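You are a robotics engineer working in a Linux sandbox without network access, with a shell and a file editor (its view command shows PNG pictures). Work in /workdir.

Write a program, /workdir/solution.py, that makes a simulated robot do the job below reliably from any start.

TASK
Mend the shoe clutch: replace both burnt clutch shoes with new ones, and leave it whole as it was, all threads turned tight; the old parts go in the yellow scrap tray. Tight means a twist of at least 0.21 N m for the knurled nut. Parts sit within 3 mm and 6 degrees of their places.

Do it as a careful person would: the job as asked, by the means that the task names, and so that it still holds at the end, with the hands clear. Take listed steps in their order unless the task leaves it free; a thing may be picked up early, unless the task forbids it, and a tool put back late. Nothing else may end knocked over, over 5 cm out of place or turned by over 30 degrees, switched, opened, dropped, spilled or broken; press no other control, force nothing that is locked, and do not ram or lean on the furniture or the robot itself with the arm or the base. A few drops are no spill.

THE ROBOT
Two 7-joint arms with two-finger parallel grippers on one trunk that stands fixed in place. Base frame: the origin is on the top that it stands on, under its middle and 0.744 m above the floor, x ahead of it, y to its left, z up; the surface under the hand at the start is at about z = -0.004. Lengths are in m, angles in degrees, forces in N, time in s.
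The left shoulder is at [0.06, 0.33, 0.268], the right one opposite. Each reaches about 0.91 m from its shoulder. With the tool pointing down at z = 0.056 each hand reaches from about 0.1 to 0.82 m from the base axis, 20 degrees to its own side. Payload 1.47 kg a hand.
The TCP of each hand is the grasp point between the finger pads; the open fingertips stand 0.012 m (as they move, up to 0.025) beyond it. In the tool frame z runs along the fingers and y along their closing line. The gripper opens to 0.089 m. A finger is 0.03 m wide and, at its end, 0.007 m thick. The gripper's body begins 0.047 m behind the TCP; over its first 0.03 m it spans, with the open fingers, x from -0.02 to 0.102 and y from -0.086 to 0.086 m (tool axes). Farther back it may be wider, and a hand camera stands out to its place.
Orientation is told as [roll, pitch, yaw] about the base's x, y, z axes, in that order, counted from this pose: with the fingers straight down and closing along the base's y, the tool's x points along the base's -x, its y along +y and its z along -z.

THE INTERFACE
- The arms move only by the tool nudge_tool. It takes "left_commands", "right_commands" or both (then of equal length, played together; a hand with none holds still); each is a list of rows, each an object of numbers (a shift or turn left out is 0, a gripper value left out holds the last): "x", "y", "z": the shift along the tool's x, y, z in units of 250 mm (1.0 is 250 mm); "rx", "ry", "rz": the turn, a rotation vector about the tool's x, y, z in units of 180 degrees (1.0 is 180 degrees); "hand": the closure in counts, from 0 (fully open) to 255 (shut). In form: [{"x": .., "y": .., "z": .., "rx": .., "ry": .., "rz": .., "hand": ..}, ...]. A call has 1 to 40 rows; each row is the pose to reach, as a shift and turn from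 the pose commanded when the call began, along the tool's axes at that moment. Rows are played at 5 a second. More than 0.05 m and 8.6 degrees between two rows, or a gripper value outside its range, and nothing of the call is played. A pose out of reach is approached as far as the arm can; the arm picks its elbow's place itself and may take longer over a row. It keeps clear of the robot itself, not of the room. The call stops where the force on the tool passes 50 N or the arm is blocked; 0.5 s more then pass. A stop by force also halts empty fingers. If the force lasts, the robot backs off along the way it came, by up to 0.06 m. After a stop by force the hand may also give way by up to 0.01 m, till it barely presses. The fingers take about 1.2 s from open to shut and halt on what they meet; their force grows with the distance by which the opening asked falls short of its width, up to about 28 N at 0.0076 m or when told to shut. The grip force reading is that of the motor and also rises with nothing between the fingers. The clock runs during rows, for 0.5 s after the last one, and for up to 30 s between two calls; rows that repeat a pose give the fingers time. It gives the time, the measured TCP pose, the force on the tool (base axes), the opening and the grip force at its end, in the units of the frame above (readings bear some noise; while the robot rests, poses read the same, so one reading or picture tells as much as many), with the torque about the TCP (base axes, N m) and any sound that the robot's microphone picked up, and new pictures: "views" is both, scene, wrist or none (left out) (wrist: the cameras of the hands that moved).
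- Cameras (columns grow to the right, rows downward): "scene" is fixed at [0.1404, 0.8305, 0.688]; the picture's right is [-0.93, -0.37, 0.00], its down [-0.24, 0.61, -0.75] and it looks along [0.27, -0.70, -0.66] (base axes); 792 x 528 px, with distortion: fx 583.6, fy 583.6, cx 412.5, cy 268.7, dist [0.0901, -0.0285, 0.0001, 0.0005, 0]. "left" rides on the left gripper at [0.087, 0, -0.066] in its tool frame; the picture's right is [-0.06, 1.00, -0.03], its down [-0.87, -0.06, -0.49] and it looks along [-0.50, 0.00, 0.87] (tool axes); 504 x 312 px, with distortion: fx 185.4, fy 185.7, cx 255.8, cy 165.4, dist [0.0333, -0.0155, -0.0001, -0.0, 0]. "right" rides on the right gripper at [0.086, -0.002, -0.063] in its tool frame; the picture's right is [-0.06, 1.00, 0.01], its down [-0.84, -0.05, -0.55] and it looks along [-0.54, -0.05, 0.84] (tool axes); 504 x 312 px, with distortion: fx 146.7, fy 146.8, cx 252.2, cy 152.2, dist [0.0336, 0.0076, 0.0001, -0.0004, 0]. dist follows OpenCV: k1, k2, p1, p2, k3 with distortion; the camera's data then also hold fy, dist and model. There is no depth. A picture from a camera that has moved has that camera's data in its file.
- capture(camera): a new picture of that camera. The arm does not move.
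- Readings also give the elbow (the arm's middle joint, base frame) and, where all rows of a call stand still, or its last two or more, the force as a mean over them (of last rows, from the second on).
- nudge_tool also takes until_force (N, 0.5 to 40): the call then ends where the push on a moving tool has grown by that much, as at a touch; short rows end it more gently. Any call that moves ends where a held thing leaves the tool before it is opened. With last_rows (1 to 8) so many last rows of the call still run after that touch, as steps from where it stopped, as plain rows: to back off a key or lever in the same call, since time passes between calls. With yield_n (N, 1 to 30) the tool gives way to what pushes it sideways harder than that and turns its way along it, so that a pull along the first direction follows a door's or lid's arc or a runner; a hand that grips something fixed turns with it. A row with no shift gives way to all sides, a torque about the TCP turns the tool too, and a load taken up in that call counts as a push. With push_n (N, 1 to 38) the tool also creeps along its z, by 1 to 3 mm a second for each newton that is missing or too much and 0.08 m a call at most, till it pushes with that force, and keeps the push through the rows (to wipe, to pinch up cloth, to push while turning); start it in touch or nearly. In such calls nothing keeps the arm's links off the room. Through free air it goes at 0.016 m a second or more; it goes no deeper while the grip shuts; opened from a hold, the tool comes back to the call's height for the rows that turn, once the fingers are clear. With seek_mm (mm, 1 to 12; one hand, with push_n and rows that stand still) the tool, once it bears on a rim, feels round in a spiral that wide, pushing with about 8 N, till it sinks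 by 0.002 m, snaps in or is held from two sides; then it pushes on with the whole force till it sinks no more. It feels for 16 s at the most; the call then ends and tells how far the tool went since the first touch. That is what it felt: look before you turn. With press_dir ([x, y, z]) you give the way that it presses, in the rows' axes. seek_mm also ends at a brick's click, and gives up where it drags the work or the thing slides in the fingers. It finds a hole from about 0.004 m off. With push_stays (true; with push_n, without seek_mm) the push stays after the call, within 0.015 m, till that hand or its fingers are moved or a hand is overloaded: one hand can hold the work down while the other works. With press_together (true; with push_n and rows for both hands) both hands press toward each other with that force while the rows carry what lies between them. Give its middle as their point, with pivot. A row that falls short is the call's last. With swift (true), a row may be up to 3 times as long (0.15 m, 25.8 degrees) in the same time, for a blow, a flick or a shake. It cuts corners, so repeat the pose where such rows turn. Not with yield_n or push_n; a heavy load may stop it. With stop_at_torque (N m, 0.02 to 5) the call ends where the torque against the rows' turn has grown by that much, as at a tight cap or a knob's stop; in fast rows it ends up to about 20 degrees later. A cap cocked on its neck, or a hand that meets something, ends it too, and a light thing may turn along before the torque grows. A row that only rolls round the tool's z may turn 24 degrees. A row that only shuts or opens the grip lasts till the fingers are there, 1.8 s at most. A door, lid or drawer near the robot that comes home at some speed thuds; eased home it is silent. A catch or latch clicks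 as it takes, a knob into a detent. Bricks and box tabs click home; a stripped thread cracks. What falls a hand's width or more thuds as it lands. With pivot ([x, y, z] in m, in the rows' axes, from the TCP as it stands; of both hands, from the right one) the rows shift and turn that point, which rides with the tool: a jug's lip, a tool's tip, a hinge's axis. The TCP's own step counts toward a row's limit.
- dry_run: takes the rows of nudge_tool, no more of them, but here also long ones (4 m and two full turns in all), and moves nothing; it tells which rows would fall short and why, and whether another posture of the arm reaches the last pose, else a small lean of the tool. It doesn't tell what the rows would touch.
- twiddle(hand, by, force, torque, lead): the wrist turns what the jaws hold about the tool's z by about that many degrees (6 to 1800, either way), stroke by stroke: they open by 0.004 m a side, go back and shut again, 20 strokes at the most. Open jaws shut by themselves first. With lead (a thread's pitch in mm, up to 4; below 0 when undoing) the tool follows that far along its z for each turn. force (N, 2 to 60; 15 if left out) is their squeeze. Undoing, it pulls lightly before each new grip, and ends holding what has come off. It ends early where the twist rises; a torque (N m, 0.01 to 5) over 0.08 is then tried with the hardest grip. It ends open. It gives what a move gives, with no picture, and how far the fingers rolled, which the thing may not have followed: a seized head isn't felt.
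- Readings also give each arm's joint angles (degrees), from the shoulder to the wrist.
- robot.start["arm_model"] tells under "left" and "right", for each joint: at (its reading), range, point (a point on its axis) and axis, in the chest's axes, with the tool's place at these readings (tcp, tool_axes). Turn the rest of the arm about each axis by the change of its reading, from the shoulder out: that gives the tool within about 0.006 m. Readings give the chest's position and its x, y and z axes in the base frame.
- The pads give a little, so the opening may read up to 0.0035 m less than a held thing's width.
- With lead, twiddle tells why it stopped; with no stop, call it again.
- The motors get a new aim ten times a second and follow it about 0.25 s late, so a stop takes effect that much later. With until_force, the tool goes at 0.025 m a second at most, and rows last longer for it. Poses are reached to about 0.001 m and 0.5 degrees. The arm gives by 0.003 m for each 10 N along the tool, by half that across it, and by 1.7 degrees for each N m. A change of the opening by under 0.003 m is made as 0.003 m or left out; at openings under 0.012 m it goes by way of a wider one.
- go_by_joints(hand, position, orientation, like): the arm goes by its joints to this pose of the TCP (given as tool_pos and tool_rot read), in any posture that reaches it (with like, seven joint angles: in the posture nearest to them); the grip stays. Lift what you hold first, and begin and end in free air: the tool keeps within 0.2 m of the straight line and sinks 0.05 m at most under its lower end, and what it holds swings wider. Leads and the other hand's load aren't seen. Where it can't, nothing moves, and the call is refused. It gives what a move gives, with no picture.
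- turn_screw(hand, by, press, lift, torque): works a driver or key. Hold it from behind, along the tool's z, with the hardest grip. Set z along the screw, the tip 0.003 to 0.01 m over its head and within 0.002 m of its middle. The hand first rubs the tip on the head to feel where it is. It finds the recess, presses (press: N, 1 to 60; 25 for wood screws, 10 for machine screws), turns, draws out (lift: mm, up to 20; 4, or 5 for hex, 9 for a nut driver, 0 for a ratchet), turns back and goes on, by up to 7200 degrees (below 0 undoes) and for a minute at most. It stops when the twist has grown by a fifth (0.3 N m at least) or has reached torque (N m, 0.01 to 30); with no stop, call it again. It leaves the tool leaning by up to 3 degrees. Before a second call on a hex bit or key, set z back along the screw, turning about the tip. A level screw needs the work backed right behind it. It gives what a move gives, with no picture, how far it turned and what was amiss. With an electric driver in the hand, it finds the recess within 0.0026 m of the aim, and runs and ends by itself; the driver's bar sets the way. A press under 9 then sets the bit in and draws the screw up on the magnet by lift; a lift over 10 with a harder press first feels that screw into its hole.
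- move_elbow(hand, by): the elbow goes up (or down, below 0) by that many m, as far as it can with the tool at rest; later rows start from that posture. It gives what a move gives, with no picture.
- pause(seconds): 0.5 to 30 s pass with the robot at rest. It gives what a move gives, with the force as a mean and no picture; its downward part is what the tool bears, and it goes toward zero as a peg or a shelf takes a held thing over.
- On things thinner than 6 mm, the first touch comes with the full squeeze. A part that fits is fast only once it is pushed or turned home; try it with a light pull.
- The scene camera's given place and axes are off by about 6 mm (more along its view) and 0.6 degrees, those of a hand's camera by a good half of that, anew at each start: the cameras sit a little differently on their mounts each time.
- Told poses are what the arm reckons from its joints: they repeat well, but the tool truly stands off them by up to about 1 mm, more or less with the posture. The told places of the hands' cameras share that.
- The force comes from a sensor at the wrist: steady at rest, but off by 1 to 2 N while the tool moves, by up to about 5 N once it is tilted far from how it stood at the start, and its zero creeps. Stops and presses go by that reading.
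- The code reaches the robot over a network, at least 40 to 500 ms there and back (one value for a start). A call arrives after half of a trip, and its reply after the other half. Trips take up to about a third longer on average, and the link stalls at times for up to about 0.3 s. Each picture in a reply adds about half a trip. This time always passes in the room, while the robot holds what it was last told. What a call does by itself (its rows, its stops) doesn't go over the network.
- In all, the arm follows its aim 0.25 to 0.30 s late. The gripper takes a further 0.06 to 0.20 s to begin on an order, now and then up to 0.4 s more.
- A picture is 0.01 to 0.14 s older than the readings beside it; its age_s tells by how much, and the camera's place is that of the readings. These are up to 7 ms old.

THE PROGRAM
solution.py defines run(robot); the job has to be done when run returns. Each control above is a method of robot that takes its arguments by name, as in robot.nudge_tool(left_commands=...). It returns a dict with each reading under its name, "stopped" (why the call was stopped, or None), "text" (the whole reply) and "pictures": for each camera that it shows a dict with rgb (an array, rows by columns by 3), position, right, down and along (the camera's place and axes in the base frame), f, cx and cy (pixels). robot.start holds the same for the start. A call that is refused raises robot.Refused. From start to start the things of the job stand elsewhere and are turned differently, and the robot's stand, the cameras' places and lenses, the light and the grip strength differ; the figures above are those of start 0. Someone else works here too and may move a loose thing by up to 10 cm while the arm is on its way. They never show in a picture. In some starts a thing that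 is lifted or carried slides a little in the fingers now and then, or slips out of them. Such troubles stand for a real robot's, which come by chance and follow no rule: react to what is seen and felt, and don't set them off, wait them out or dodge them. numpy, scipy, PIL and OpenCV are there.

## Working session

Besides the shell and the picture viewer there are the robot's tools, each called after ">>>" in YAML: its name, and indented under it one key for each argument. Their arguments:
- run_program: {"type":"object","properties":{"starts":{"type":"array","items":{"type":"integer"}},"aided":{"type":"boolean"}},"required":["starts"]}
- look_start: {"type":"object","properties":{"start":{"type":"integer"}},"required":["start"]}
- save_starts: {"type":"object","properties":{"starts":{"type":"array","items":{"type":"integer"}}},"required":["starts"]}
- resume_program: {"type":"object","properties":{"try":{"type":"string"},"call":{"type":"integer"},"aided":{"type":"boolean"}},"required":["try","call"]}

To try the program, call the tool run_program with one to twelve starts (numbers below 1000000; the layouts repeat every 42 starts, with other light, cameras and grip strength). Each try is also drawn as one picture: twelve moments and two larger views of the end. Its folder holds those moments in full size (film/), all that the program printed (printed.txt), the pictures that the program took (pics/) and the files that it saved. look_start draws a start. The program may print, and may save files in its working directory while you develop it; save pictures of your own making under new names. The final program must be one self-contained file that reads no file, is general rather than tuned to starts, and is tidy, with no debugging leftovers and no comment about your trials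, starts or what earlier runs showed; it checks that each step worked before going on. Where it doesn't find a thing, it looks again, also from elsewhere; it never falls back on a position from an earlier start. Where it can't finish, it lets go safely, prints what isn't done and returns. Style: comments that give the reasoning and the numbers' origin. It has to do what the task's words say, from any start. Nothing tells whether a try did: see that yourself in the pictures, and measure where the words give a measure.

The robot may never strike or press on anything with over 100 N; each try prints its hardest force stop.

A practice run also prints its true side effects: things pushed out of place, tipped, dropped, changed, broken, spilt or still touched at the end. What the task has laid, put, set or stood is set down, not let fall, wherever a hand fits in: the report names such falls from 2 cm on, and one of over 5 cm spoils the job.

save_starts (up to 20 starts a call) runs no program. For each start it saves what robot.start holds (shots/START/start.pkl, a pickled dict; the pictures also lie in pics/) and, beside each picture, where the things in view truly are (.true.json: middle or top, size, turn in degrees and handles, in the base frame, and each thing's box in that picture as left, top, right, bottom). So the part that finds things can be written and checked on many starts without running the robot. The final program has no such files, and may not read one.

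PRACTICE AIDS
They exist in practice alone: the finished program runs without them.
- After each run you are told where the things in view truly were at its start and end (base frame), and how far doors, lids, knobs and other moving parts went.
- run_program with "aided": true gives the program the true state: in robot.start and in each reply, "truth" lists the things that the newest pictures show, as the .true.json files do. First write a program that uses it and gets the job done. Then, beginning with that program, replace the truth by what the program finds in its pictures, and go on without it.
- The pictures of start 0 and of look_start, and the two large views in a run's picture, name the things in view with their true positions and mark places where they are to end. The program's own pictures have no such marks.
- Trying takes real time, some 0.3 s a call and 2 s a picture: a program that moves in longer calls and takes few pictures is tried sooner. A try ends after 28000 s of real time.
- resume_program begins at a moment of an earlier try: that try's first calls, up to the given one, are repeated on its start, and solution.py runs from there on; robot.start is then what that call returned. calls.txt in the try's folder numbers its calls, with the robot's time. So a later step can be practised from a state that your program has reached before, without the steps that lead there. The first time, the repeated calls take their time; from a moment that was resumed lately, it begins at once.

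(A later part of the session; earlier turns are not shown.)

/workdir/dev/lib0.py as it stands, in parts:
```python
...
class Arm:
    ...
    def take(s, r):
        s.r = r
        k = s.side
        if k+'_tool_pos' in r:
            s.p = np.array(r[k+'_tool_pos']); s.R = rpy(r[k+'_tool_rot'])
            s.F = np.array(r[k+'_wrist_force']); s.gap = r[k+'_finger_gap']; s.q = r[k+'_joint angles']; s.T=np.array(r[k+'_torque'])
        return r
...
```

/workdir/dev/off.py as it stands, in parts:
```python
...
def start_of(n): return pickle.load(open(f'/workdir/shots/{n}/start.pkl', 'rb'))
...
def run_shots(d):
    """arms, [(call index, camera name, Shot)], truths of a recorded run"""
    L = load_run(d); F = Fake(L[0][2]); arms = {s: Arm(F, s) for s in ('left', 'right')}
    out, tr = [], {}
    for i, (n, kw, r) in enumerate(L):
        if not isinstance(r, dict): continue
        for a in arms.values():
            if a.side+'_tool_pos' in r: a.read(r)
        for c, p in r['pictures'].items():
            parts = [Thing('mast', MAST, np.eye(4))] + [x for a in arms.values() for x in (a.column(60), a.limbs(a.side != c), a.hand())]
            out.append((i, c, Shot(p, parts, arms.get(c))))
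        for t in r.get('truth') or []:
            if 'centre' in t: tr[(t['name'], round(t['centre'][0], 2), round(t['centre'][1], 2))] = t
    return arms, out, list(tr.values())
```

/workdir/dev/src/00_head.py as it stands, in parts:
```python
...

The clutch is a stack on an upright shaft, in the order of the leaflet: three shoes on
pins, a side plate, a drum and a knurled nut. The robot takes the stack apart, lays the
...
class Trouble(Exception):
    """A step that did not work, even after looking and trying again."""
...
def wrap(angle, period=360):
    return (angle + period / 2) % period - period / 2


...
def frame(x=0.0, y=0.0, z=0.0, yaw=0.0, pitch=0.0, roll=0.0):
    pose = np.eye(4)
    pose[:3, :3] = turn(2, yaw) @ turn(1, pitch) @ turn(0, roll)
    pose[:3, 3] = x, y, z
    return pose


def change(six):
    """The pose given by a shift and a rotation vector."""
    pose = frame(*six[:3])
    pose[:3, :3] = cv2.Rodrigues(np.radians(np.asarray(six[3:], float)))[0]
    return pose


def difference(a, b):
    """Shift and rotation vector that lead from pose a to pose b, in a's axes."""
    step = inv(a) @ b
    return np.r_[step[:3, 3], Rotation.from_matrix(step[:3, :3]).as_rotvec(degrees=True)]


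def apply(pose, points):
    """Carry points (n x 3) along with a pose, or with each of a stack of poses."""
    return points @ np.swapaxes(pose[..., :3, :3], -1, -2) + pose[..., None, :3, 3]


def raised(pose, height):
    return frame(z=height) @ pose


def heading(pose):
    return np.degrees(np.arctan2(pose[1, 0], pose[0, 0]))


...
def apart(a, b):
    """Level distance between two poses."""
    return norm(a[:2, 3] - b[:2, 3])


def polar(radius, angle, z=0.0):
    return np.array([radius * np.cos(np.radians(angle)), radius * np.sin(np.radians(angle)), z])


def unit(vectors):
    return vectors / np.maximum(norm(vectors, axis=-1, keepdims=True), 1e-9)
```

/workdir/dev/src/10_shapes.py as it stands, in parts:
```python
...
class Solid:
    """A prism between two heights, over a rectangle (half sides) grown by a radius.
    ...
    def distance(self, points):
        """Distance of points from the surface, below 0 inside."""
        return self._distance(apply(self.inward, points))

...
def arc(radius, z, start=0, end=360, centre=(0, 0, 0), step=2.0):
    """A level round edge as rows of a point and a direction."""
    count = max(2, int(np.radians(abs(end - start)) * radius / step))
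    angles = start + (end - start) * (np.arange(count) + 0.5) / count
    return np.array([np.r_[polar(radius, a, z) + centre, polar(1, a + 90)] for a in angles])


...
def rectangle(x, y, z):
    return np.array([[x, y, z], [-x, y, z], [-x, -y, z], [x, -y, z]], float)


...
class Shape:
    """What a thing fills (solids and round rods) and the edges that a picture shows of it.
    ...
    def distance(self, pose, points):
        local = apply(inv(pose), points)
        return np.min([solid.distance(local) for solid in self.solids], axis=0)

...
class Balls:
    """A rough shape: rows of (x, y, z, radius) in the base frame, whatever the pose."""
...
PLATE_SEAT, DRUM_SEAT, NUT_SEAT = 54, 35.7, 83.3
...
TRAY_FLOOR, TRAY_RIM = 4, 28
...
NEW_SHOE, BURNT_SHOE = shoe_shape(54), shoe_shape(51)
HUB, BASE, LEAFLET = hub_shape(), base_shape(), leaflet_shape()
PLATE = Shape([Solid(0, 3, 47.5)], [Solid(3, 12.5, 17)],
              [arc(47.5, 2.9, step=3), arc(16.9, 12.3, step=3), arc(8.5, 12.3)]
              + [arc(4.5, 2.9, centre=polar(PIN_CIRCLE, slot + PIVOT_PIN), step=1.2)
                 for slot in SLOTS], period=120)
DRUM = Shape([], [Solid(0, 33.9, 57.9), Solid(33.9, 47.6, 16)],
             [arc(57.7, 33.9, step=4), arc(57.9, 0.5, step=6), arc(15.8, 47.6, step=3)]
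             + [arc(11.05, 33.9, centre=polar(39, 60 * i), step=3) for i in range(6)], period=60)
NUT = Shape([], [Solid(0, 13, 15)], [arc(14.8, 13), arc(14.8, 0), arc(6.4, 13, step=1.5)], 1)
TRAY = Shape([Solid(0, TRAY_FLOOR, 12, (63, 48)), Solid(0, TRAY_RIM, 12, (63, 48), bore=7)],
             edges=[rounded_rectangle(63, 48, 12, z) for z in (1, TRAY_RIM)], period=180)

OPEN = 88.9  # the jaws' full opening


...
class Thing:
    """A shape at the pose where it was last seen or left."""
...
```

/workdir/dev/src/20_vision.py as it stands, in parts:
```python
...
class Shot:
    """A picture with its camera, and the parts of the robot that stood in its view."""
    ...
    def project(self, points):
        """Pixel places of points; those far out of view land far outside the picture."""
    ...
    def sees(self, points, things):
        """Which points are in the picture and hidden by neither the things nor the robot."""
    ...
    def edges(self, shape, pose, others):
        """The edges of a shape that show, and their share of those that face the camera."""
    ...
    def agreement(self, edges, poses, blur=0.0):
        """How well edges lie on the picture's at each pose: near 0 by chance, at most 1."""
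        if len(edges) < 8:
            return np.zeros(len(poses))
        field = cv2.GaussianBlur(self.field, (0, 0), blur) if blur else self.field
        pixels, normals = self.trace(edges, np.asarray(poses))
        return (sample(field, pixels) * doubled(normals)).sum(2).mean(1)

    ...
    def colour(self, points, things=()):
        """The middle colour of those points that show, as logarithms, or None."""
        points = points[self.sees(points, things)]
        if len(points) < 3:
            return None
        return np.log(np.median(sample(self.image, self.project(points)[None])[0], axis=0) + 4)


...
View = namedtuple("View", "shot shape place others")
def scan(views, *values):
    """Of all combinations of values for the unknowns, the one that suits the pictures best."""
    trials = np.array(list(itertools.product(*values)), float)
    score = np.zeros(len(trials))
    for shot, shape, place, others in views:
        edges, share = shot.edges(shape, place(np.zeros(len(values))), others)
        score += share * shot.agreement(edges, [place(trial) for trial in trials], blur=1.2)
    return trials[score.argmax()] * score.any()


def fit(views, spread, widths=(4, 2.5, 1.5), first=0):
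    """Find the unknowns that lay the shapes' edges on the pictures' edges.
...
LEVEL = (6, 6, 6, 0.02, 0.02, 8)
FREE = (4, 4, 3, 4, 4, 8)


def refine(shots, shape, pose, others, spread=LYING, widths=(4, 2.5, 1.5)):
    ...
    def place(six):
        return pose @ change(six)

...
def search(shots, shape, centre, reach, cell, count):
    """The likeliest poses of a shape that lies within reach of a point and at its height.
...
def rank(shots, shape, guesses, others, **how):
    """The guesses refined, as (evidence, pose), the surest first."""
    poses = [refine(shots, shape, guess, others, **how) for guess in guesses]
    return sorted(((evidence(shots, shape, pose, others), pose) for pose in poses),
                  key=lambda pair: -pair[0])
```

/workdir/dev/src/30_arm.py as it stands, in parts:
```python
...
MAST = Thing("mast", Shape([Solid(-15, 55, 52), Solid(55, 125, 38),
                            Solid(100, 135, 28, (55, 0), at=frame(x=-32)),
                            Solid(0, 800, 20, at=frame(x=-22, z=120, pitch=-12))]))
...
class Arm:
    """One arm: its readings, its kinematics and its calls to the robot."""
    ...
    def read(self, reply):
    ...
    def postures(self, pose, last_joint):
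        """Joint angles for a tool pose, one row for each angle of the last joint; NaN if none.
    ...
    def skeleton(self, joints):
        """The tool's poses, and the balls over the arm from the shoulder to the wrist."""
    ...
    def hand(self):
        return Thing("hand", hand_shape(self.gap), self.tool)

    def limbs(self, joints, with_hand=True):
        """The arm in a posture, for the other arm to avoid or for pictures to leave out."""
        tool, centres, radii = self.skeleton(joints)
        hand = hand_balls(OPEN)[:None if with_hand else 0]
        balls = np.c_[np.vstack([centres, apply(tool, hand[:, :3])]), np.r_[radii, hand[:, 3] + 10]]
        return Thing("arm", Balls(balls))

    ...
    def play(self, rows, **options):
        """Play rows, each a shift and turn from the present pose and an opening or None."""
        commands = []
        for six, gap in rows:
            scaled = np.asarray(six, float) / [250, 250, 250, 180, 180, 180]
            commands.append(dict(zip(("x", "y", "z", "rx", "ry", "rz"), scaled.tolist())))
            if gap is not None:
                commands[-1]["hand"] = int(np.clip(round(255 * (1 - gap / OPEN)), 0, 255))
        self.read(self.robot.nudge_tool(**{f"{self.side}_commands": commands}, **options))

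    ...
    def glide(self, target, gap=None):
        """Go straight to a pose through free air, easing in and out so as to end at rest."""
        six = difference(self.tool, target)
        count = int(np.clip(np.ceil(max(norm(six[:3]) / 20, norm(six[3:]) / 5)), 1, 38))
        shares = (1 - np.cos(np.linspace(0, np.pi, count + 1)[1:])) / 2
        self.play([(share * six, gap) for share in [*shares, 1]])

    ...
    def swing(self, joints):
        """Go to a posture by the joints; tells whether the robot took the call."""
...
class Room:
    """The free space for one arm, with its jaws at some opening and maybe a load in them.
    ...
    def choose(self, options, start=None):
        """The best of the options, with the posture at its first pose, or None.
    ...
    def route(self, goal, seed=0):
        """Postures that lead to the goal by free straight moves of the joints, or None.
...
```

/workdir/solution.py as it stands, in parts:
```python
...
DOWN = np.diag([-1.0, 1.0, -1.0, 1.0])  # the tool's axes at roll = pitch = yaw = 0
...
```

```bash
cd /workdir/dev && python3 - <<'E'
p='src/10_shapes.py'
s=open(p).read()
s=s.replace("\nOPEN = 88.9", "SMALL = (BASE, HUB, NEW_SHOE, BURNT_SHOE, PLATE, DRUM, NUT, TRAY)\n\nOPEN = 88.9")
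open(p,'w').write(s)
E
cat > src/40_bench.py <<'E'
# -------------------------------------------------------------------------------- bench

# The clutch is bolted square to the bench. The wall runs 535 mm behind it, on the leaflet's
# side, and the bench's nearest edge 338 mm before it.
WALL = Shape([Solid(-800, 2000, half=(3000, 500), at=frame(y=500 + 500))])
BENCH_AROUND = 320
SURE = 0.45  # the evidence from which a thing counts as seen; chance gives up to about 0.3


class Bench:
    """What is known of the workplace: finds the things, and takes the arms between them."""

    def __init__(self, robot):
        self.robot = robot
        self.arms = [Arm(robot, side) for side in ("left", "right")]
        self.level = -5.0  # the robot stands on plates on the bench; measured in the survey
        self.things, self.shots, self.spares = [], [], []
        self.base = self.drum = self.nut = self.tray = None

    def add(self, name, shape, pose=np.eye(4)):
        self.things.append(Thing(name, shape, pose))
        return self.things[-1]

    def besides(self, *these):
        return [thing for thing in self.things if thing not in these]

    def at_clutch(self, pose):
        return apart(pose, self.base.pose) < 60

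    def stack(self):
        return [thing for thing in self.things if thing.shape in SMALL and self.at_clutch(thing.pose)]

    # Moving

    def other(self, arm):
        return self.arms[arm is self.arms[0]]

    def room(self, arm, gap=OPEN, load=None, near=(), without=None):
        """The free space for an arm while the other one waits aside."""
        other = self.other(arm)
        things = self.besides(arm.held, without) + [other.column, other.limbs(other.aside)]
        return Room(arm, things, self.level, gap, load, near)

    def travel(self, arm, posture):
        """Take an arm to a posture by a checked way, after the other arm has made room."""
        other = self.other(arm)
        if np.abs(other.joints - other.aside).max() > 2:
            arm.aside, waiting = arm.joints, arm.aside
            self.travel(other, other.aside)
            arm.aside, other.aside = waiting, other.joints
        for seed in range(6):
            room = self.room(arm, arm.gap, arm.held and (arm.held.shape, arm.in_hand))
            legs = room.route(posture, seed) or []
            while legs and arm.swing(legs[0]):
                astray = np.abs(arm.joints - legs.pop(0)).max() > 8
                if not legs:
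                    return
                if astray:  # the rest of the way was checked from another posture
                    break
        raise Trouble(f"the {arm.side} arm finds no free way")

    def draw_in(self, arm):
        """Raise a hand above everything on the bench, and draw it in under its own forearm."""
        arm.glide(raised(arm.tool, 420 - arm.tool[2, 3]))
        out = (arm.tool[:3, 3] - arm.shoulder) * [1, 1, 0]
        arm.glide(frame(*(min(300, norm(out)) * unit(out) - out)) @ arm.tool)
        arm.aside = arm.joints

    def choose_aside(self, arm):
        """Pick the waiting posture that leaves the most air above the things of the job."""
        work = np.array([thing.pose[:3, 3] + [0, 0, z] for z in (250, 350, 450)
                         for thing in (self.base, self.tray, *self.spares)])
        work = np.vstack([work, (2 * work + self.other(arm).shoulder + [0, 0, 200]) / 3])
        room, choices = self.room(arm), []
        for radius, angle in itertools.product((280, 380), range(-150, 151, 15)):
            x, y, _ = arm.shoulder + polar(radius, angle)
            choice = room.choose([(0, [frame(x, y, 420, angle + 180) @ DOWN])], arm.joints)
            if choice:
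                air = arm.limbs(choice.posture).distance(work)
                choices.append((choice.cost + np.exp(5 - air / 80).sum(), choice.posture))
        if choices:
            self.travel(arm, min(choices, key=lambda pair: pair[0])[1])
            arm.aside = arm.joints

    # Looking

    def shot(self, reply, camera):
        parts = [MAST]
        for arm in self.arms:
            parts += [arm.column, arm.hand(), arm.limbs(arm.joints, arm.side != camera)]
        arm = next((arm for arm in self.arms if arm.side == camera), None)
        return Shot(reply["pictures"][camera], parts, arm)

    def look(self, arm):
        return self.shot(arm.read(self.robot.capture(camera=arm.side)), arm.side)

    def look_at(self, pose, height, arms=None, unlike=None):
        """A picture from over a place, if an arm gets there; from another side than a given one."""
        options = []
        for yaw, (back, lean) in itertools.product(range(0, 360, 20), ((-50, 15), (20, 0), (110, 0))):
            same = 0 if unlike is None else 180 - abs(wrap(yaw - heading(unlike.hand.pose @ DOWN)))
            tool = frame(*pose[:2, 3], self.level + height, yaw) @ frame(-back, pitch=lean) @ DOWN
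            options.append((0.5 * same + 0.4 * max(back, 0), [tool]))
        choices = [(self.room(arm, arm.gap).choose(options, arm.joints), arm)
                   for arm in arms or self.arms]
        choices = [(choice, arm) for choice, arm in choices if choice]
        if not choices:
            return None
        choice, arm = min(choices, key=lambda pair: pair[0].cost)
        self.travel(arm, choice.posture)
        return self.look(arm)

    def track(self, shots, thing, reach=130):
        """Find a lying thing where it was, or within reach of there; tells whether it showed."""
        shape, others = thing.shape, self.besides(thing)
        score, pose = rank(shots, shape, [thing.pose], others)[0]
        if score < SURE + 0.15:
            guesses = search(shots, shape, thing.pose[:3, 3], reach, 1.5, 5)
            guesses = [guess for guess in guesses if not self.is_taken(guess, thing)]
            score, pose = rank(shots, shape, [pose, *guesses], others)[0]
        if score > SURE:  # of the turns that look alike, take the one nearest to the last known
            turned = heading(pose) - heading(thing.pose)
            thing.pose = frame(*pose[:2, 3], thing.pose[2, 3],
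                               heading(thing.pose) + wrap(turned, shape.period))
        return score > SURE

    def is_taken(self, pose, but=None):
        """Whether a thing is already known to lie at a place."""
        return any(norm(thing.pose[:3, 3] - pose[:3, 3]) < 20 for thing in self.besides(but))

    def take_stock(self, shot, but=None):
        """Check the loose things under the hand, since someone may have moved one of them."""
        moved = False
        for thing in self.besides(but, shot.arm.held, *self.stack()):
            if thing.shape in SMALL and apart(thing.pose, shot.arm.tool) < 230:
                before = thing.pose
                moved |= self.track([shot], thing) and apart(before, thing.pose) > 6
        return moved

    def find_again(self, thing):
        """Look for a lost thing from above, from several sides and ever more widely."""
        shot = None
        for height, reach in ((200, 150), (200, 150), (300, 300), (380, 450)):
            shot = self.look_at(thing.pose, height, unlike=shot) or shot
            if shot and self.track([shot], thing, reach):
                self.take_stock(shot, thing)
                return
        raise Trouble(f"the {thing.name} is not to be seen")

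    # The first survey

    def survey(self):
        """Find everything, from so high up that nothing on the bench is in the way."""
        self.shots = [self.shot(self.robot.start, arm.side) for arm in self.arms]
        for arm in self.arms:
            self.draw_in(arm)
            self.shots.append(self.look(arm))
            self.calibrate_on_fingers(arm)
        self.find_clutch()
        for radius, phase in ((200, 0), (280, 36), (120, 18)):
            ring = [frame(*polar(radius, angle + phase)) for angle in range(0, 360, 72)]
            shots = [self.look_at(step @ self.base.pose, 340) for step in ring]
            self.shots += [shot for shot in shots if shot]
            for arm in self.arms:
                self.calibrate_on_fingers(arm)
            self.measure_clutch()
            missing = self.find_the_rest()
            if not missing:
                break
        else:
            raise Trouble(f"not to be seen: {', '.join(missing)}")
        self.add("clutter", self.find_clutter())

    @staticmethod
    def _seen_with_error(shot, pose, error):
        """Where a pose would seem to be in a picture if its camera had another error."""
        return shot.camera @ inv(shot.told @ change(error)) @ pose

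    def _finger_views(self, arm, part):
        return [View(shot, shot.hand.shape, lambda values, shot=shot: self._seen_with_error(
            shot, shot.hand.pose, values[part]), []) for shot in self.shots if shot.arm is arm]

    def calibrate_on_fingers(self, arm):
        """A hand's camera sits some 3.5 mm and 0.35 degrees off; the fingers in view tell how."""
        views, shifts = self._finger_views(arm, slice(6)), np.arange(-12, 13, 2)
        first = scan(views[-5:], shifts, shifts, shifts[::2], [0], [0], [0])
        arm.camera_error = change(fit(views, CAMERA_SPREAD, first=first))

    def find_clutch(self):
        """Find the drum. The fixed camera is aimed at the work, but is too rough for more."""
        scenes = [self.shot(self.robot.start, "scene"),
                  self.shot(self.robot.capture(camera="scene"), "scene")]
        middle = np.array([0, 0, self.level + DRUM_SEAT])
        for roll in (90, 90, 90, 0):
            shots = scenes + self.shots
            guesses = [guess for shot in shots for guess in search([shot], DRUM, middle, 1200, 4, 2)]
            found = [[rank([shot], DRUM, [guess], [], spread=LEVEL, widths=(7, 4, 2))[0]
                      for shot in shots] for guess in guesses]
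            best = max(found, key=lambda fits: sum(max(score - 0.3, 0) for score, _ in fits))
            best.sort(key=lambda pair: -pair[0])
            if best[1][0] > SURE:  # in two pictures, so it is no picture of a drum
                x, y, _ = best[0][1][:3, 3]
                pose = frame(x, y, self.level, heading(best[0][1]))
                self.base = self.add("base", BASE, pose)
                self.drum = self.add("drum", DRUM, raised(pose, DRUM_SEAT))
                self.nut = self.add("nut", NUT, raised(pose, NUT_SEAT))
                return
            for arm in self.arms:  # turn the hands where they are, to look to other sides
                toward = -np.sign(self.robot.start[f"{arm.side}_joint angles"][6]) * arm.signs[6]
                arm.glide(arm.tool @ frame(yaw=toward * roll))
                arm.aside = arm.joints
                self.shots.append(self.look(arm))
        raise Trouble("the clutch is not to be seen")

    def measure_clutch(self):
        """Fit the drum's place and both cameras' errors together, to all pictures so far."""
        drum, views, first = self.drum.pose, [], [np.zeros(6)]
        for arm, part in zip(self.arms, (slice(6, 12), slice(12, 18))):
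            first.append(difference(np.eye(4), arm.camera_error))
            views += self._finger_views(arm, part)
            views += [View(shot, DRUM, lambda values, shot=shot, part=part: self._seen_with_error(
                shot, drum @ change(values[:6]), values[part]), self.besides(self.drum))
                for shot in self.shots if shot.arm is arm]
        values = fit(views, LEVEL + 2 * CAMERA_SPREAD, (5, 4, 2.5, 1.5), np.concatenate(first))
        drum = drum @ change(values[:6])
        self.arms[0].camera_error, self.arms[1].camera_error = change(values[6:12]), change(values[12:])
        self.level = drum[2, 3] - DRUM_SEAT
        self.drum.pose = frame(*drum[:3, 3], heading(drum))
        self.nut.pose = raised(self.drum.pose, NUT_SEAT - DRUM_SEAT)

        def base(yaw):
            return frame(*drum[:2, 3], self.level, yaw[0])

        score = sum(shot.agreement(BASE.edges[BASE.edges[:, 2] > 5], [base([yaw]) for yaw in range(90)])
                    for shot in self.shots)
        self.base.pose = base([score.argmax()])

    def find_the_rest(self):
        """Find the leaflet, the tray and the two new shoes; tells what is missing."""
        self.things = [self.base, self.drum, self.nut]
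        if not self.find_leaflet():
            return ["the leaflet"]
        middle, missing = self.base.pose[:3, 3], []
        trays = rank(self.shots, TRAY, search(self.shots, TRAY, middle, 500, 3, 4), self.things)
        trays = [pose for score, pose in trays if score > SURE and self.is_yellow(pose)]
        if trays:
            self.tray = self.add("tray", TRAY, trays[0])
        else:
            missing.append("the yellow tray")
        self.spares = []
        guesses = search(self.shots, NEW_SHOE, middle, 500, 2.2, 12)
        for score, pose in rank(self.shots, NEW_SHOE, guesses, self.things, widths=(2.5, 1.5)):
            if score > SURE and len(self.spares) < 2 and not self.is_taken(pose):
                self.spares.append(self.add("new shoe", NEW_SHOE, pose))
        return missing + ["a new shoe"] * (2 - len(self.spares))

    def find_leaflet(self):
        """Find the leaflet, which faces the clutch from some side, and with it the wall."""
        face = LEAFLET.edges[:len(LEAFLET.edges) // 2:2]
        guesses = np.array([self.base.pose @ frame(yaw=yaw) @ frame(x, y)
                            for yaw in range(0, 360, 4) for x in range(-240, 241, 20)
                            for y in range(160, 361, 14)])
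        score = sum(shot.agreement(face, guesses, blur=2.5) for shot in self.shots[-7:])
        best = guesses[np.argsort(-score)[:8]]
        score, pose = rank(self.shots, LEAFLET, best, self.things, widths=(8, 5, 3, 2))[0]
        if score > SURE:
            self.add("leaflet", LEAFLET, pose)
            behind = heading(pose) - wrap(heading(pose) - heading(self.base.pose), 90)
            self.add("wall", WALL, frame(*self.base.pose[:3, 3], behind))
        return score > SURE

    def is_yellow(self, pose):
        floor = apply(pose, np.vstack([rectangle(x, x, TRAY_FLOOR) for x in (10, 20, 30)]))
        colours = [shot.colour(floor, self.things) for shot in self.shots]
        return any(c is not None and min(c[:2]) - c[2] > 0.5 for c in colours)

    def find_clutter(self):
        """Balls over the painted parts of the neighbouring job, whatever their form.

        A point of space is taken as filled if it looks far more colourful than the bench in
        nearly every picture.
        """
        steps = np.arange(-600, 601, 20)
        points = np.array(list(itertools.product(steps, steps, range(10, 170, 20))), float)
        points = points + self.base.pose[:3, 3]
        points = points[np.min([thing.distance(points) for thing in self.things], axis=0) > 45]
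        bare = apply(self.base.pose, arc(180, 0, step=10)[:, :3])
        votes, views = np.zeros(len(points)), np.zeros(len(points))
        for shot in self.shots:
            wood = shot.colour(bare, self.things)
            if wood is not None:
                tint = np.log(shot.image + 4) - wood
                gaudy = cv2.dilate(np.float32(np.ptp(tint, axis=2) > 0.5), np.ones((5, 5)))
                seen = shot.sees(points, self.things)
                columns, rows = shot.project(points[seen]).round().astype(int).T
                votes[seen] += gaudy[rows, columns]
                views += seen
        points = points[(votes >= 3) & (votes >= 0.8 * views)]
        return Balls(np.c_[points, np.full(len(points), 17)])
E
python3 - <<'E'
p='/workdir/dev/src/20_vision.py'
s=open(p).read()
s=s.replace("FREE = (4, 4, 3, 4, 4, 8)\n","FREE = (4, 4, 3, 4, 4, 8)\nCAMERA_SPREAD = (3.5, 3.5, 4, 0.35, 0.35, 0.35)\n")
open(p,'w').write(s)
E
cat > collect.py <<'E'
def run(robot):
    b = Bench(robot)
    try: b.survey()
    except Trouble as e: print('TROUBLE', e); return
    print([(t.name, np.round(t.pose[:3, 3], 1).tolist(), round(heading(t.pose), 1)) for t in b.things if t.name not in ('nut','wall','clutter')], len(b.things[-1].shape.radii))
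    for a in b.arms: b.choose_aside(a)
    for a in b.arms:
        s = b.look_at(b.base.pose, 150, [a]); s and b.look_at(b.base.pose, 150, [a], s)
    for t in b.spares: b.look_at(t.pose, 120)
E
cat > kinsim.py <<'E'
"""a robot without physics or pictures, for checking the planning"""
from off import *
LAY = pickle.load(open('/workdir/dev/lay.pkl','rb'))
class Kin:
    class Refused(Exception): pass
    def __init__(s, n):
        s.start = start_of(n); s.r = {k: v for k, v in s.start.items() if k != 'pictures'}; s.calls = 0; s.deg = 0
        s.arms = {k: Arm(s, k) for k in ('left', 'right')}
    def put(s, side, q):
        tool = s.arms[side].skeleton(q)[0]
        s.r[side+'_joint angles'] = q; s.r[side+'_tool_pos'] = tool[:3, 3]/1000
        s.r[side+'_tool_rot'] = Rotation.from_matrix((tool@DOWN)[:3, :3]).as_euler('xyz', degrees=True)
        s.arms[side].read(s.r); return dict(s.r)
    def go_by_joints(s, hand, position, orientation, like):
        s.calls += 1; s.deg += np.abs(np.array(like)-s.r[hand+'_joint angles']).max(); return s.put(hand, np.array(like))
    def nudge_tool(s, **kw):
        side = 'left' if 'left_commands' in kw else 'right'; c = kw[side+'_commands'][-1]; a = s.arms[side]
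        if 'hand' in c: s.r[side+'_finger_gap'] = .0889*(1-c['hand']/255)
        six = np.array([c[k] for k in ('x','y','z','rx','ry','rz')])*[250,250,250,180,180,180]
        q = a.postures(a.tool@change(six), np.arange(-175,175,.5)); want = a.joints.copy(); want[6] += six[5]*a.signs[6]
        return s.put(side, q[np.nan_to_num(norm(q-want,axis=1),nan=1e9).argmin()])
def setup(n):
    k = Kin(n); b = Bench(k); base, rel = LAY[n]; b.level = base[2,3]
    for a in b.arms: b.draw_in(a)
    b.base = b.add('base', BASE, base); b.drum = b.add('drum', DRUM, raised(base, DRUM_SEAT)); b.nut = b.add('nut', NUT, raised(base, NUT_SEAT))
    def rest():
        b.add('wall', WALL, base)
        for nm, p, size in rel.values():
            if nm == 'leaflet': b.add(nm, LEAFLET, base@p)
            elif 'tray' in nm: b.tray = b.add('tray', TRAY, base@p)
            elif 'shoe' in nm: b.spares.append(b.add('new shoe', NEW_SHOE, base@p))
            else: b.add(nm, Shape([Solid(0, size[2]*1000+10, 10, half=(size[0]*500, size[1]*500))]), base@p)
        if n % 42 == 23: b.add('leaflet', LEAFLET, frame(390,102,b.level,-109))
    return k, b, rest
E
cat > t.py <<'E'
from kinsim import *
import time
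Bench.look = lambda s, arm: type('S',(),dict(hand=arm.hand(), arm=arm))
for n in list(range(42))+[42,48,56,68,80]:
    t=time.time(); k,b,rest = setup(n); o=''
    wall = Thing('w', WALL, b.base.pose); wd=[]
    put=k.put
    def put2(side,q):
        for qq in np.linspace(k.arms[side].joints,q,10):
            L=k.arms[side].limbs(qq).shape; wd.append((wall.distance(L.centres)-L.radii).min())
        return put(side,q)
    k.put=put2
    try:
        for a in range(0,360,72):
            s=b.look_at(frame(*polar(200,a))@b.base.pose,340); o+= s.arm.side[0] if s else '-'
        c=k.calls; rest()
        for a in b.arms: b.choose_aside(a); o+=' %s'%np.round(a.tool[:2,3])
    except Trouble as e: o+=str(e)
    print(n,o,c,k.calls,'deg %.0f wall %.0f  %.1fs'%(k.deg,min(wd),time.time()-t))
E
python3 t.py
```

```text
0 lllrr [440. 330.] [-209.  -61.] 6 11 deg 691 wall 169  1.4s
1 rllrr [-209.   61.] [-182. -190.] 7 13 deg 800 wall 19  2.5s
2 rllrr [-209.   61.] [-269. -140.] 7 13 deg 778 wall 179  1.7s
3 rrlrrthe left arm finds no free way 9 10 deg 557 wall 37  5.9s
4 lllrrthe left arm finds no free way 6 7 deg 662 wall 181  6.3s
5 lllrr [-269.  140.] [-183. -190.] 6 12 deg 783 wall 169  1.9s
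6 rllrrthe left arm finds no free way 7 8 deg 475 wall 221  7.4s
7 rllrr [-209.   61.] [-183. -190.] 7 13 deg 803 wall 189  1.3s
8 rllrrthe left arm finds no free way 7 8 deg 390 wall 129  5.9s
9 lllrr [-269.  140.] [-269. -140.] 6 12 deg 725 wall 171  2.2s
10 lllll [427. 232.] [-182. -190.] 6 9 deg 607 wall 146  0.4s
11 rllrr [-209.   61.] [-182. -190.] 7 13 deg 779 wall 168  1.5s
12 rllrr [-209.   61.] [-269. -140.] 7 13 deg 948 wall 188  6.0s
13 rrlrr [-208.   61.] [ 427. -232.] 7 11 deg 632 wall 129  0.8s
14 lllrrthe left arm finds no free way 7 8 deg 476 wall 247  6.3s
15 rrllr [-209.   61.] [-182. -190.] 8 14 deg 955 wall 182  1.4s
16 lllrr [-209.   61.] [-138. -132.] 6 12 deg 623 wall 173  1.5s
17 lllrrthe left arm finds no free way 6 7 deg 574 wall 216  7.0s
18 rllrrthe left arm finds no free way 7 8 deg 370 wall 189  6.3s
19 rlllrthe left arm finds no free way 8 9 deg 479 wall 189  6.8s
20 rrlrrthe left arm finds no free way 7 8 deg 518 wall 100  5.7s
21 rrlrr [440. 330.] [-183. -190.] 7 11 deg 795 wall 177  0.4s
22 llllr [-209.   61.] [-269. -140.] 6 12 deg 779 wall 165  1.8s
23 lllrr [389. 140.] [ -38. -697.] 6 11 deg 812 wall -13  1.2s
24 rrlrrthe left arm finds no free way 7 8 deg 502 wall 174  5.4s
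25 rrlrrthe left arm finds no free way 7 8 deg 442 wall 189  5.9s
26 rlllr [-209.   61.] [-269. -140.] 7 13 deg 870 wall 166  1.8s
27 llllr [-138.  132.] [-269. -140.] 6 11 deg 977 wall 187  2.7s
28 lllrr [-209.   61.]the right arm finds no free way 6 10 deg 632 wall 100  3.4s
29 llllr [-209.   61.] [-182. -190.] 6 12 deg 757 wall 166  1.2s
30 rllrr [-269.  520.] [-269. -520.] 7 13 deg 778 wall 25  1.5s
31 rllrrthe left arm finds no free way 7 8 deg 794 wall 210  6.5s
32 rlllr [427. 232.] [-183. -190.] 7 11 deg 748 wall 189  0.4s
33 llllr [-138.  132.] [-182. -190.] 7 12 deg 1005 wall 187  2.2s
34 lllrrthe left arm finds no free way 6 7 deg 341 wall 177  5.9s
35 llllr [427. 231.] [-269. -140.] 6 10 deg 890 wall 185  0.9s
36 rllrr [427. 232.] [-182. -190.] 7 11 deg 694 wall 179  0.4s
37 llllr [427. 232.] [-182. -190.] 6 10 deg 876 wall 186  0.4s
38 rrlrr [440. 330.] [-182. -190.] 7 11 deg 866 wall 145  0.4s
39 lllrr [-209.   61.] [-269. -140.] 6 12 deg 701 wall 77  1.6s
40 rllrr [-209.   61.] [-182. -190.] 7 13 deg 778 wall 185  1.4s
41 rllrrthe left arm finds no free way 7 8 deg 377 wall 184  5.6s
42 rlllr [427. 232.] [-183. -190.] 8 12 deg 757 wall 181  0.4s
48 rrlrr [440. 330.] [-182. -190.] 7 11 deg 752 wall 180  0.4s
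56 lllrr [-209.   61.] [-182. -190.] 6 12 deg 787 wall 231  1.2s
68 rrr-- [250. 659.] [ 302. -470.] 3 7 deg 662 wall 311  0.4s
80 l-lll [303. 190.] [ 158. -697.] 4 7 deg 445 wall 158  0.4s
```

```bash
cd /workdir/dev && cat > ed.py <<'E'
def sub(path, old, new):
    path = '/workdir/dev/src/' + path if not path.startswith(('/', '.')) else path
    s = open(path).read()
    assert s.count(old) == 1, (path, s.count(old), old)
    open(path, 'w').write(s.replace(old, new))
def between(path, a, b, new):
    path = '/workdir/dev/src/' + path if not path.startswith(('/', '.')) else path
    s = open(path).read()
    i = s.index(a); j = s.index(b, i) if b else len(s)
    open(path, 'w').write(s[:i] + new + s[j:])
E
python3 - <<'E'
from ed import *
between('40_bench.py', "    def room(self, arm", "    # Looking", '''    def room(self, arm, gap=OPEN, load=None, near=(), other_at=None):
        """The free space for an arm while the other one waits aside, or stands as given."""
        other = self.other(arm)
        limbs = other.limbs(other.aside if other_at is None else other_at)
        return Room(arm, self.besides(arm.held) + [other.column, limbs], self.level, gap, load, near)

    def travel(self, arm, posture):
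        """Take an arm to a posture, after the other arm has made room."""
        other = self.other(arm)
        if np.abs(other.joints - other.aside).max() > 2:
            self._drive(other, other.aside)
            other.aside = other.joints
        self._drive(arm, posture)

    def _drive(self, arm, posture):
        load = arm.held and (arm.held.shape, arm.in_hand)
        room = self.room(arm, arm.gap, load, other_at=self.other(arm).joints)
        for seed in range(5):
            legs = room.route(posture, seed)
            while legs and arm.swing(legs[0]):
                astray = np.abs(arm.joints - legs.pop(0)).max() > 8
                if not legs:
                    return
                if astray:  # the rest of the way was checked from another posture
                    break
        raise Trouble(f"the {arm.side} arm finds no free way")

    def choose_asides(self):
        """Give each arm a waiting posture on its outer side, out of the other one's way."""
        for arm in self.arms:
            other = self.other(arm)
            work = np.array([thing.pose[:3, 3] + [0, 0, z] for z in (250, 350, 450)
                             for thing in (self.base, *self.spares)])
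            work = np.vstack([work, (2 * work + other.shoulder + [0, 0, 200]) / 3])
            room, choices = self.room(arm), [(np.inf, arm.aside)]
            for angle in np.sign(arm.shoulder[1]) * np.arange(-15, 151, 15):
                x, y, _ = arm.shoulder + polar(360, angle)
                choice = room.choose([(0, [frame(x, y, 400, angle + 180) @ DOWN])], arm.joints)
                if not choice and len(choices) > 1:  # the arm could not swing past here
                    break
                if choice:
                    air = arm.limbs(choice.posture).distance(work)
                    choices.append((choice.cost + np.exp(5 - air / 60).sum(), choice.posture))
            arm.aside = min(choices, key=lambda pair: pair[0])[1]

''')
between('40_bench.py', "    def survey(self):", "    @staticmethod", '''    def survey(self):
        """Find everything, from so high up that nothing on the bench is in the way."""
        self.shots = [self.shot(self.robot.start, arm.side) for arm in self.arms]
        for arm in self.arms:
            arm.glide(raised(arm.tool, max(HIGH - arm.tool[2, 3], 15)))
            arm.aside = arm.joints
            self.shots.append(self.look(arm))
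            self.calibrate_on_fingers(arm)
        self.find_clutch()
        self.find_leaflet()
        self.choose_asides()
        fixed = self.things
        for radius, phase in ((200, 0), (280, 36), (120, 18)):
            ring = [frame(*polar(radius, angle + phase)) for angle in range(0, 360, 72)]
            shots = [self.look_at(step @ self.base.pose, HIGH) for step in ring]
            self.shots += [shot for shot in shots if shot]
            self.things = list(fixed)
            for arm in self.arms:
                self.calibrate_on_fingers(arm)
            self.measure_clutch()
            missing = self.find_tray_and_spares()
            if not missing:
                break
        else:
            raise Trouble(f"not to be seen: {', '.join(missing)}")
        self.add("clutter", self.find_clutter())
        self.choose_asides()

''')
between('40_bench.py', "    def find_the_rest", "        middle, missing", '''    def find_tray_and_spares(self):
        """Find the tray and the two new shoes; tells what is missing."""
''')
between('40_bench.py', "        score = sum(shot.agreement(face", "    def is_yellow", '''        shot = None
        for _ in range(3):
            shot = self.look_at(self.base.pose, HIGH, unlike=shot)
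            self.shots += [shot] if shot else []
            self.measure_clutch()
            score = sum(shot.agreement(face, guesses, blur=2.5) for shot in self.shots)
            best = guesses[np.argsort(-score)[:8]]
            score, pose = rank(self.shots, LEAFLET, best, self.things, widths=(9, 6, 4, 2))[0]
            if score > SURE:
                behind = heading(pose) - wrap(heading(pose) - heading(self.base.pose), 90)
                self.add("leaflet", LEAFLET, pose)
                self.add("wall", WALL, frame(*self.base.pose[:3, 3], behind))
                return
        raise Trouble("the leaflet is not to be seen, so there is no telling where there is room")

''')
sub('40_bench.py', "BENCH_AROUND = 320\n", "BENCH_AROUND = 320\nHIGH = 340   # at this height a hand clears the leaflet (265 mm), the tallest thing about\n")
sub('./kinsim.py', "    for a in b.arms: b.draw_in(a)\n", "    for a in b.arms: a.glide(raised(a.tool, max(HIGH - a.tool[2, 3], 15))); a.aside = a.joints\n")
sub('./kinsim.py', "        b.add('wall', WALL, base)\n", "")
sub('./t.py', "        for a in range(0,360,72):", "        s=b.look_at(b.base.pose,340); o+= s.arm.side[0] if s else '-'; b.things.append(wall); b.choose_asides()\n        for a in range(0,360,72):")
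sub('./t.py', "        for a in b.arms: b.choose_aside(a);", "        b.choose_asides()\n        for a in b.arms: b.travel(a,a.aside);")
E
python3 t.py
```

```text
0 rrlrrr [408. 423.] [ 420. -330.] 9 12 deg 616 wall 146  0.3s
1 rrlllr [408. 423.] [ 408. -237.] 9 12 deg 726 wall 4  0.2s
2 rlllrr [408. 237.] [ 408. -423.] 8 11 deg 658 wall 173  0.3s
3 rthe right arm finds no free way 8 1 deg 27 wall 79  1.5s
4 rlllrr [408. 423.] [ 408. -237.] 9 12 deg 715 wall 137  0.3s
5 rrllll [408. 423.] [-252. -510.] 9 12 deg 754 wall 47  0.3s
6 rlllrr [408. 423.] [ 420. -330.] 8 11 deg 523 wall 199  0.3s
7 rrlrrr [408. 423.] [ 420. -330.] 10 13 deg 602 wall 105  0.3s
8 rlllrr [408. 237.] [ 408. -237.] 9 12 deg 668 wall -1  0.3s
9 rrlllr [-252.  510.] [ 372. -510.] 9 13 deg 942 wall 175  0.3s
10 llllrl [408. 237.] [ 420. -330.] 9 11 deg 694 wall 146  0.3s
11 rrlrrr [408. 423.] [ 408. -237.] 10 13 deg 602 wall 95  0.3s
12 rlllrr [408. 237.] [ 420. -330.] 8 11 deg 633 wall 159  0.3s
13 rrllll [408. 423.] [ 408. -237.] 8 12 deg 614 wall 104  0.4s
14 rrllrr [372. 510.] [ 408. -423.] 10 13 deg 828 wall 150  0.3s
15 rrlllr [420. 330.] [ 420. -330.] 9 12 deg 752 wall 150  0.3s
16 rrllrr [408. 423.] [ 420. -330.] 9 12 deg 783 wall 117  0.3s
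17 rlllrr [-252.  510.] [ 420. -330.] 8 12 deg 822 wall 165  0.3s
18 rlllrr [420. 330.] [ 420. -330.] 8 11 deg 631 wall 194  0.3s
19 rrlrrr [-252.  510.] [ 408. -423.] 9 13 deg 729 wall 125  0.3s
20 rrlllr [420. 330.] [ 408. -237.] 9 12 deg 735 wall 24  0.2s
21 rrlllr [420. 330.] [ 420. -330.] 9 12 deg 750 wall 129  0.3s
22 rrlrrr [372. 510.] [ 408. -423.] 10 13 deg 610 wall 84  0.3s
23 llllthe right arm finds no free way 10 8 deg 563 wall -18  2.0s
24 rrlllr [420. 330.] [ 420. -330.] 9 12 deg 738 wall 123  0.3s
25 rrlrrr [420. 330.] [ 408. -423.] 9 12 deg 609 wall 103  0.3s
26 rrlllr [420. 330.] [ 420. -330.] 9 12 deg 768 wall 163  0.3s
27 rlllrl [420. 330.] [ 420. -330.] 9 11 deg 709 wall 169  0.3s
28 rrthe right arm finds no free way 9 3 deg 225 wall 99  1.4s
29 rrlrrr [-252.  510.] [ 408. -423.] 10 14 deg 742 wall 89  0.3s
30 rrlllr [-252.  510.] [ 408. -237.] 9 13 deg 806 wall 27  0.3s
31 rlllrr [420. 330.] [ 420. -330.] 10 13 deg 718 wall 160  0.3s
32 rrlllr [420. 330.] [ 408. -237.] 9 12 deg 781 wall 187  0.3s
33 rlllrr [408. 237.] [ 420. -330.] 8 11 deg 663 wall 173  0.3s
34 rrlllr [-252.  510.] [ 420. -330.] 9 13 deg 891 wall 155  0.3s
35 llllrr [408. 237.] [ 408. -237.] 8 11 deg 654 wall 162  0.3s
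36 rrlllr [420. 330.] [ 420. -330.] 9 12 deg 790 wall 148  0.3s
37 rlllrr [420. 330.] [ 408. -237.] 8 11 deg 693 wall 177  0.3s
38 rrlllr [420. 330.] [ 420. -330.] 9 12 deg 713 wall 117  0.3s
39 rrllrr [408. 237.] [ 408. -237.] 9 12 deg 805 wall 27  0.2s
40 rrlllr [420. 330.] [ 420. -330.] 11 14 deg 773 wall 184  0.4s
41 rlllrr [420. 330.] [ 420. -330.] 8 11 deg 593 wall 170  0.3s
42 rrlllr [420. 330.] [ 408. -237.] 9 12 deg 755 wall 120  0.3s
48 rrlllr [408. 423.] [ 408. -423.] 9 12 deg 745 wall 149  0.3s
56 llllrr [372. 510.] [ 420. -330.] 8 11 deg 746 wall 130  0.3s
68 rrrr-- [408. 237.] [ 314. -585.] 6 9 deg 457 wall 311  0.4s
80 ll-lll [420. 330.] [ 420. -330.] 6 8 deg 446 wall 107  0.3s
```

```bash
cd /workdir/dev && cat > t2.py <<'E'
from kinsim import *
k,b,rest=setup(2); rest(); arm=b.arms[0]; other=b.arms[1]
work = np.array([thing.pose[:3, 3] + [0, 0, z] for z in (250, 350, 450) for thing in (b.base, *b.spares)])
room=b.room(arm)
for angle in range(-15,151,15):
    x,y,_=arm.shoulder+polar(360,angle); c=room.choose([(0,[frame(x,y,400,angle+180)@DOWN])],arm.joints)
    print(angle,c, c and np.exp(5-arm.limbs(c.posture).distance(work)/60).sum())
E
python3 t2.py
```

```text
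-15 Choice(cost=np.float64(15.350000000000046), index=np.int64(0), posture=array([ 15.  , -21.06,  -0.  , 109.53,  -0.  ,  91.53,   0.  ])) 198.998361435112
0 Choice(cost=np.float64(15.350000000000001), index=np.int64(0), posture=array([  0.  , -21.06,   0.  , 109.53,  -0.  ,  91.53,   0.  ])) 210.68385957169014
15 Choice(cost=np.float64(15.350000000000001), index=np.int64(0), posture=array([-15.  , -21.06,   0.  , 109.53,  -0.  ,  91.53,   0.  ])) 260.4991125473531
30 Choice(cost=np.float64(15.350000000000021), index=np.int64(0), posture=array([-30.  , -21.06,   0.  , 109.53,  -0.  ,  91.53,   0.  ])) 313.4162350009565
45 Choice(cost=np.float64(15.350000000000001), index=np.int64(0), posture=array([-45.  , -21.06,   0.  , 109.53,  -0.  ,  91.53,   0.  ])) 340.97216929943954
60 Choice(cost=np.float64(15.350000000000046), index=np.int64(0), posture=array([-60.  , -21.06,  -0.  , 109.53,  -0.  ,  91.53,   0.  ])) 335.057138550292
75 Choice(cost=np.float64(15.350000000000001), index=np.int64(0), posture=array([-75.  , -21.06,   0.  , 109.53,  -0.  ,  91.53,   0.  ])) 317.1340203791991
90 Choice(cost=np.float64(15.350000000000001), index=np.int64(0), posture=array([-90.  , -21.06,   0.  , 109.53,  -0.  ,  91.53,   0.  ])) 295.5069261051581
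105 Choice(cost=np.float64(15.350000000000046), index=np.int64(0), posture=array([-105.  ,  -21.06,   -0.  ,  109.53,   -0.  ,   91.53,    0.  ])) 275.4260760448858
120 Choice(cost=np.float64(15.350000000000021), index=np.int64(0), posture=array([-120.  ,  -21.06,    0.  ,  109.53,   -0.  ,   91.53,    0.  ])) 275.6032716666831
135 Choice(cost=np.float64(15.350000000000001), index=np.int64(0), posture=array([-135.  ,  -21.06,    0.  ,  109.53,   -0.  ,   91.53,    0.  ])) 259.79025253464704
150 Choice(cost=np.float64(15.350000000000088), index=np.int64(0), posture=array([-150.  ,  -21.06,   -0.  ,  109.53,   -0.  ,   91.53,    0.  ])) 232.71300882540686
```

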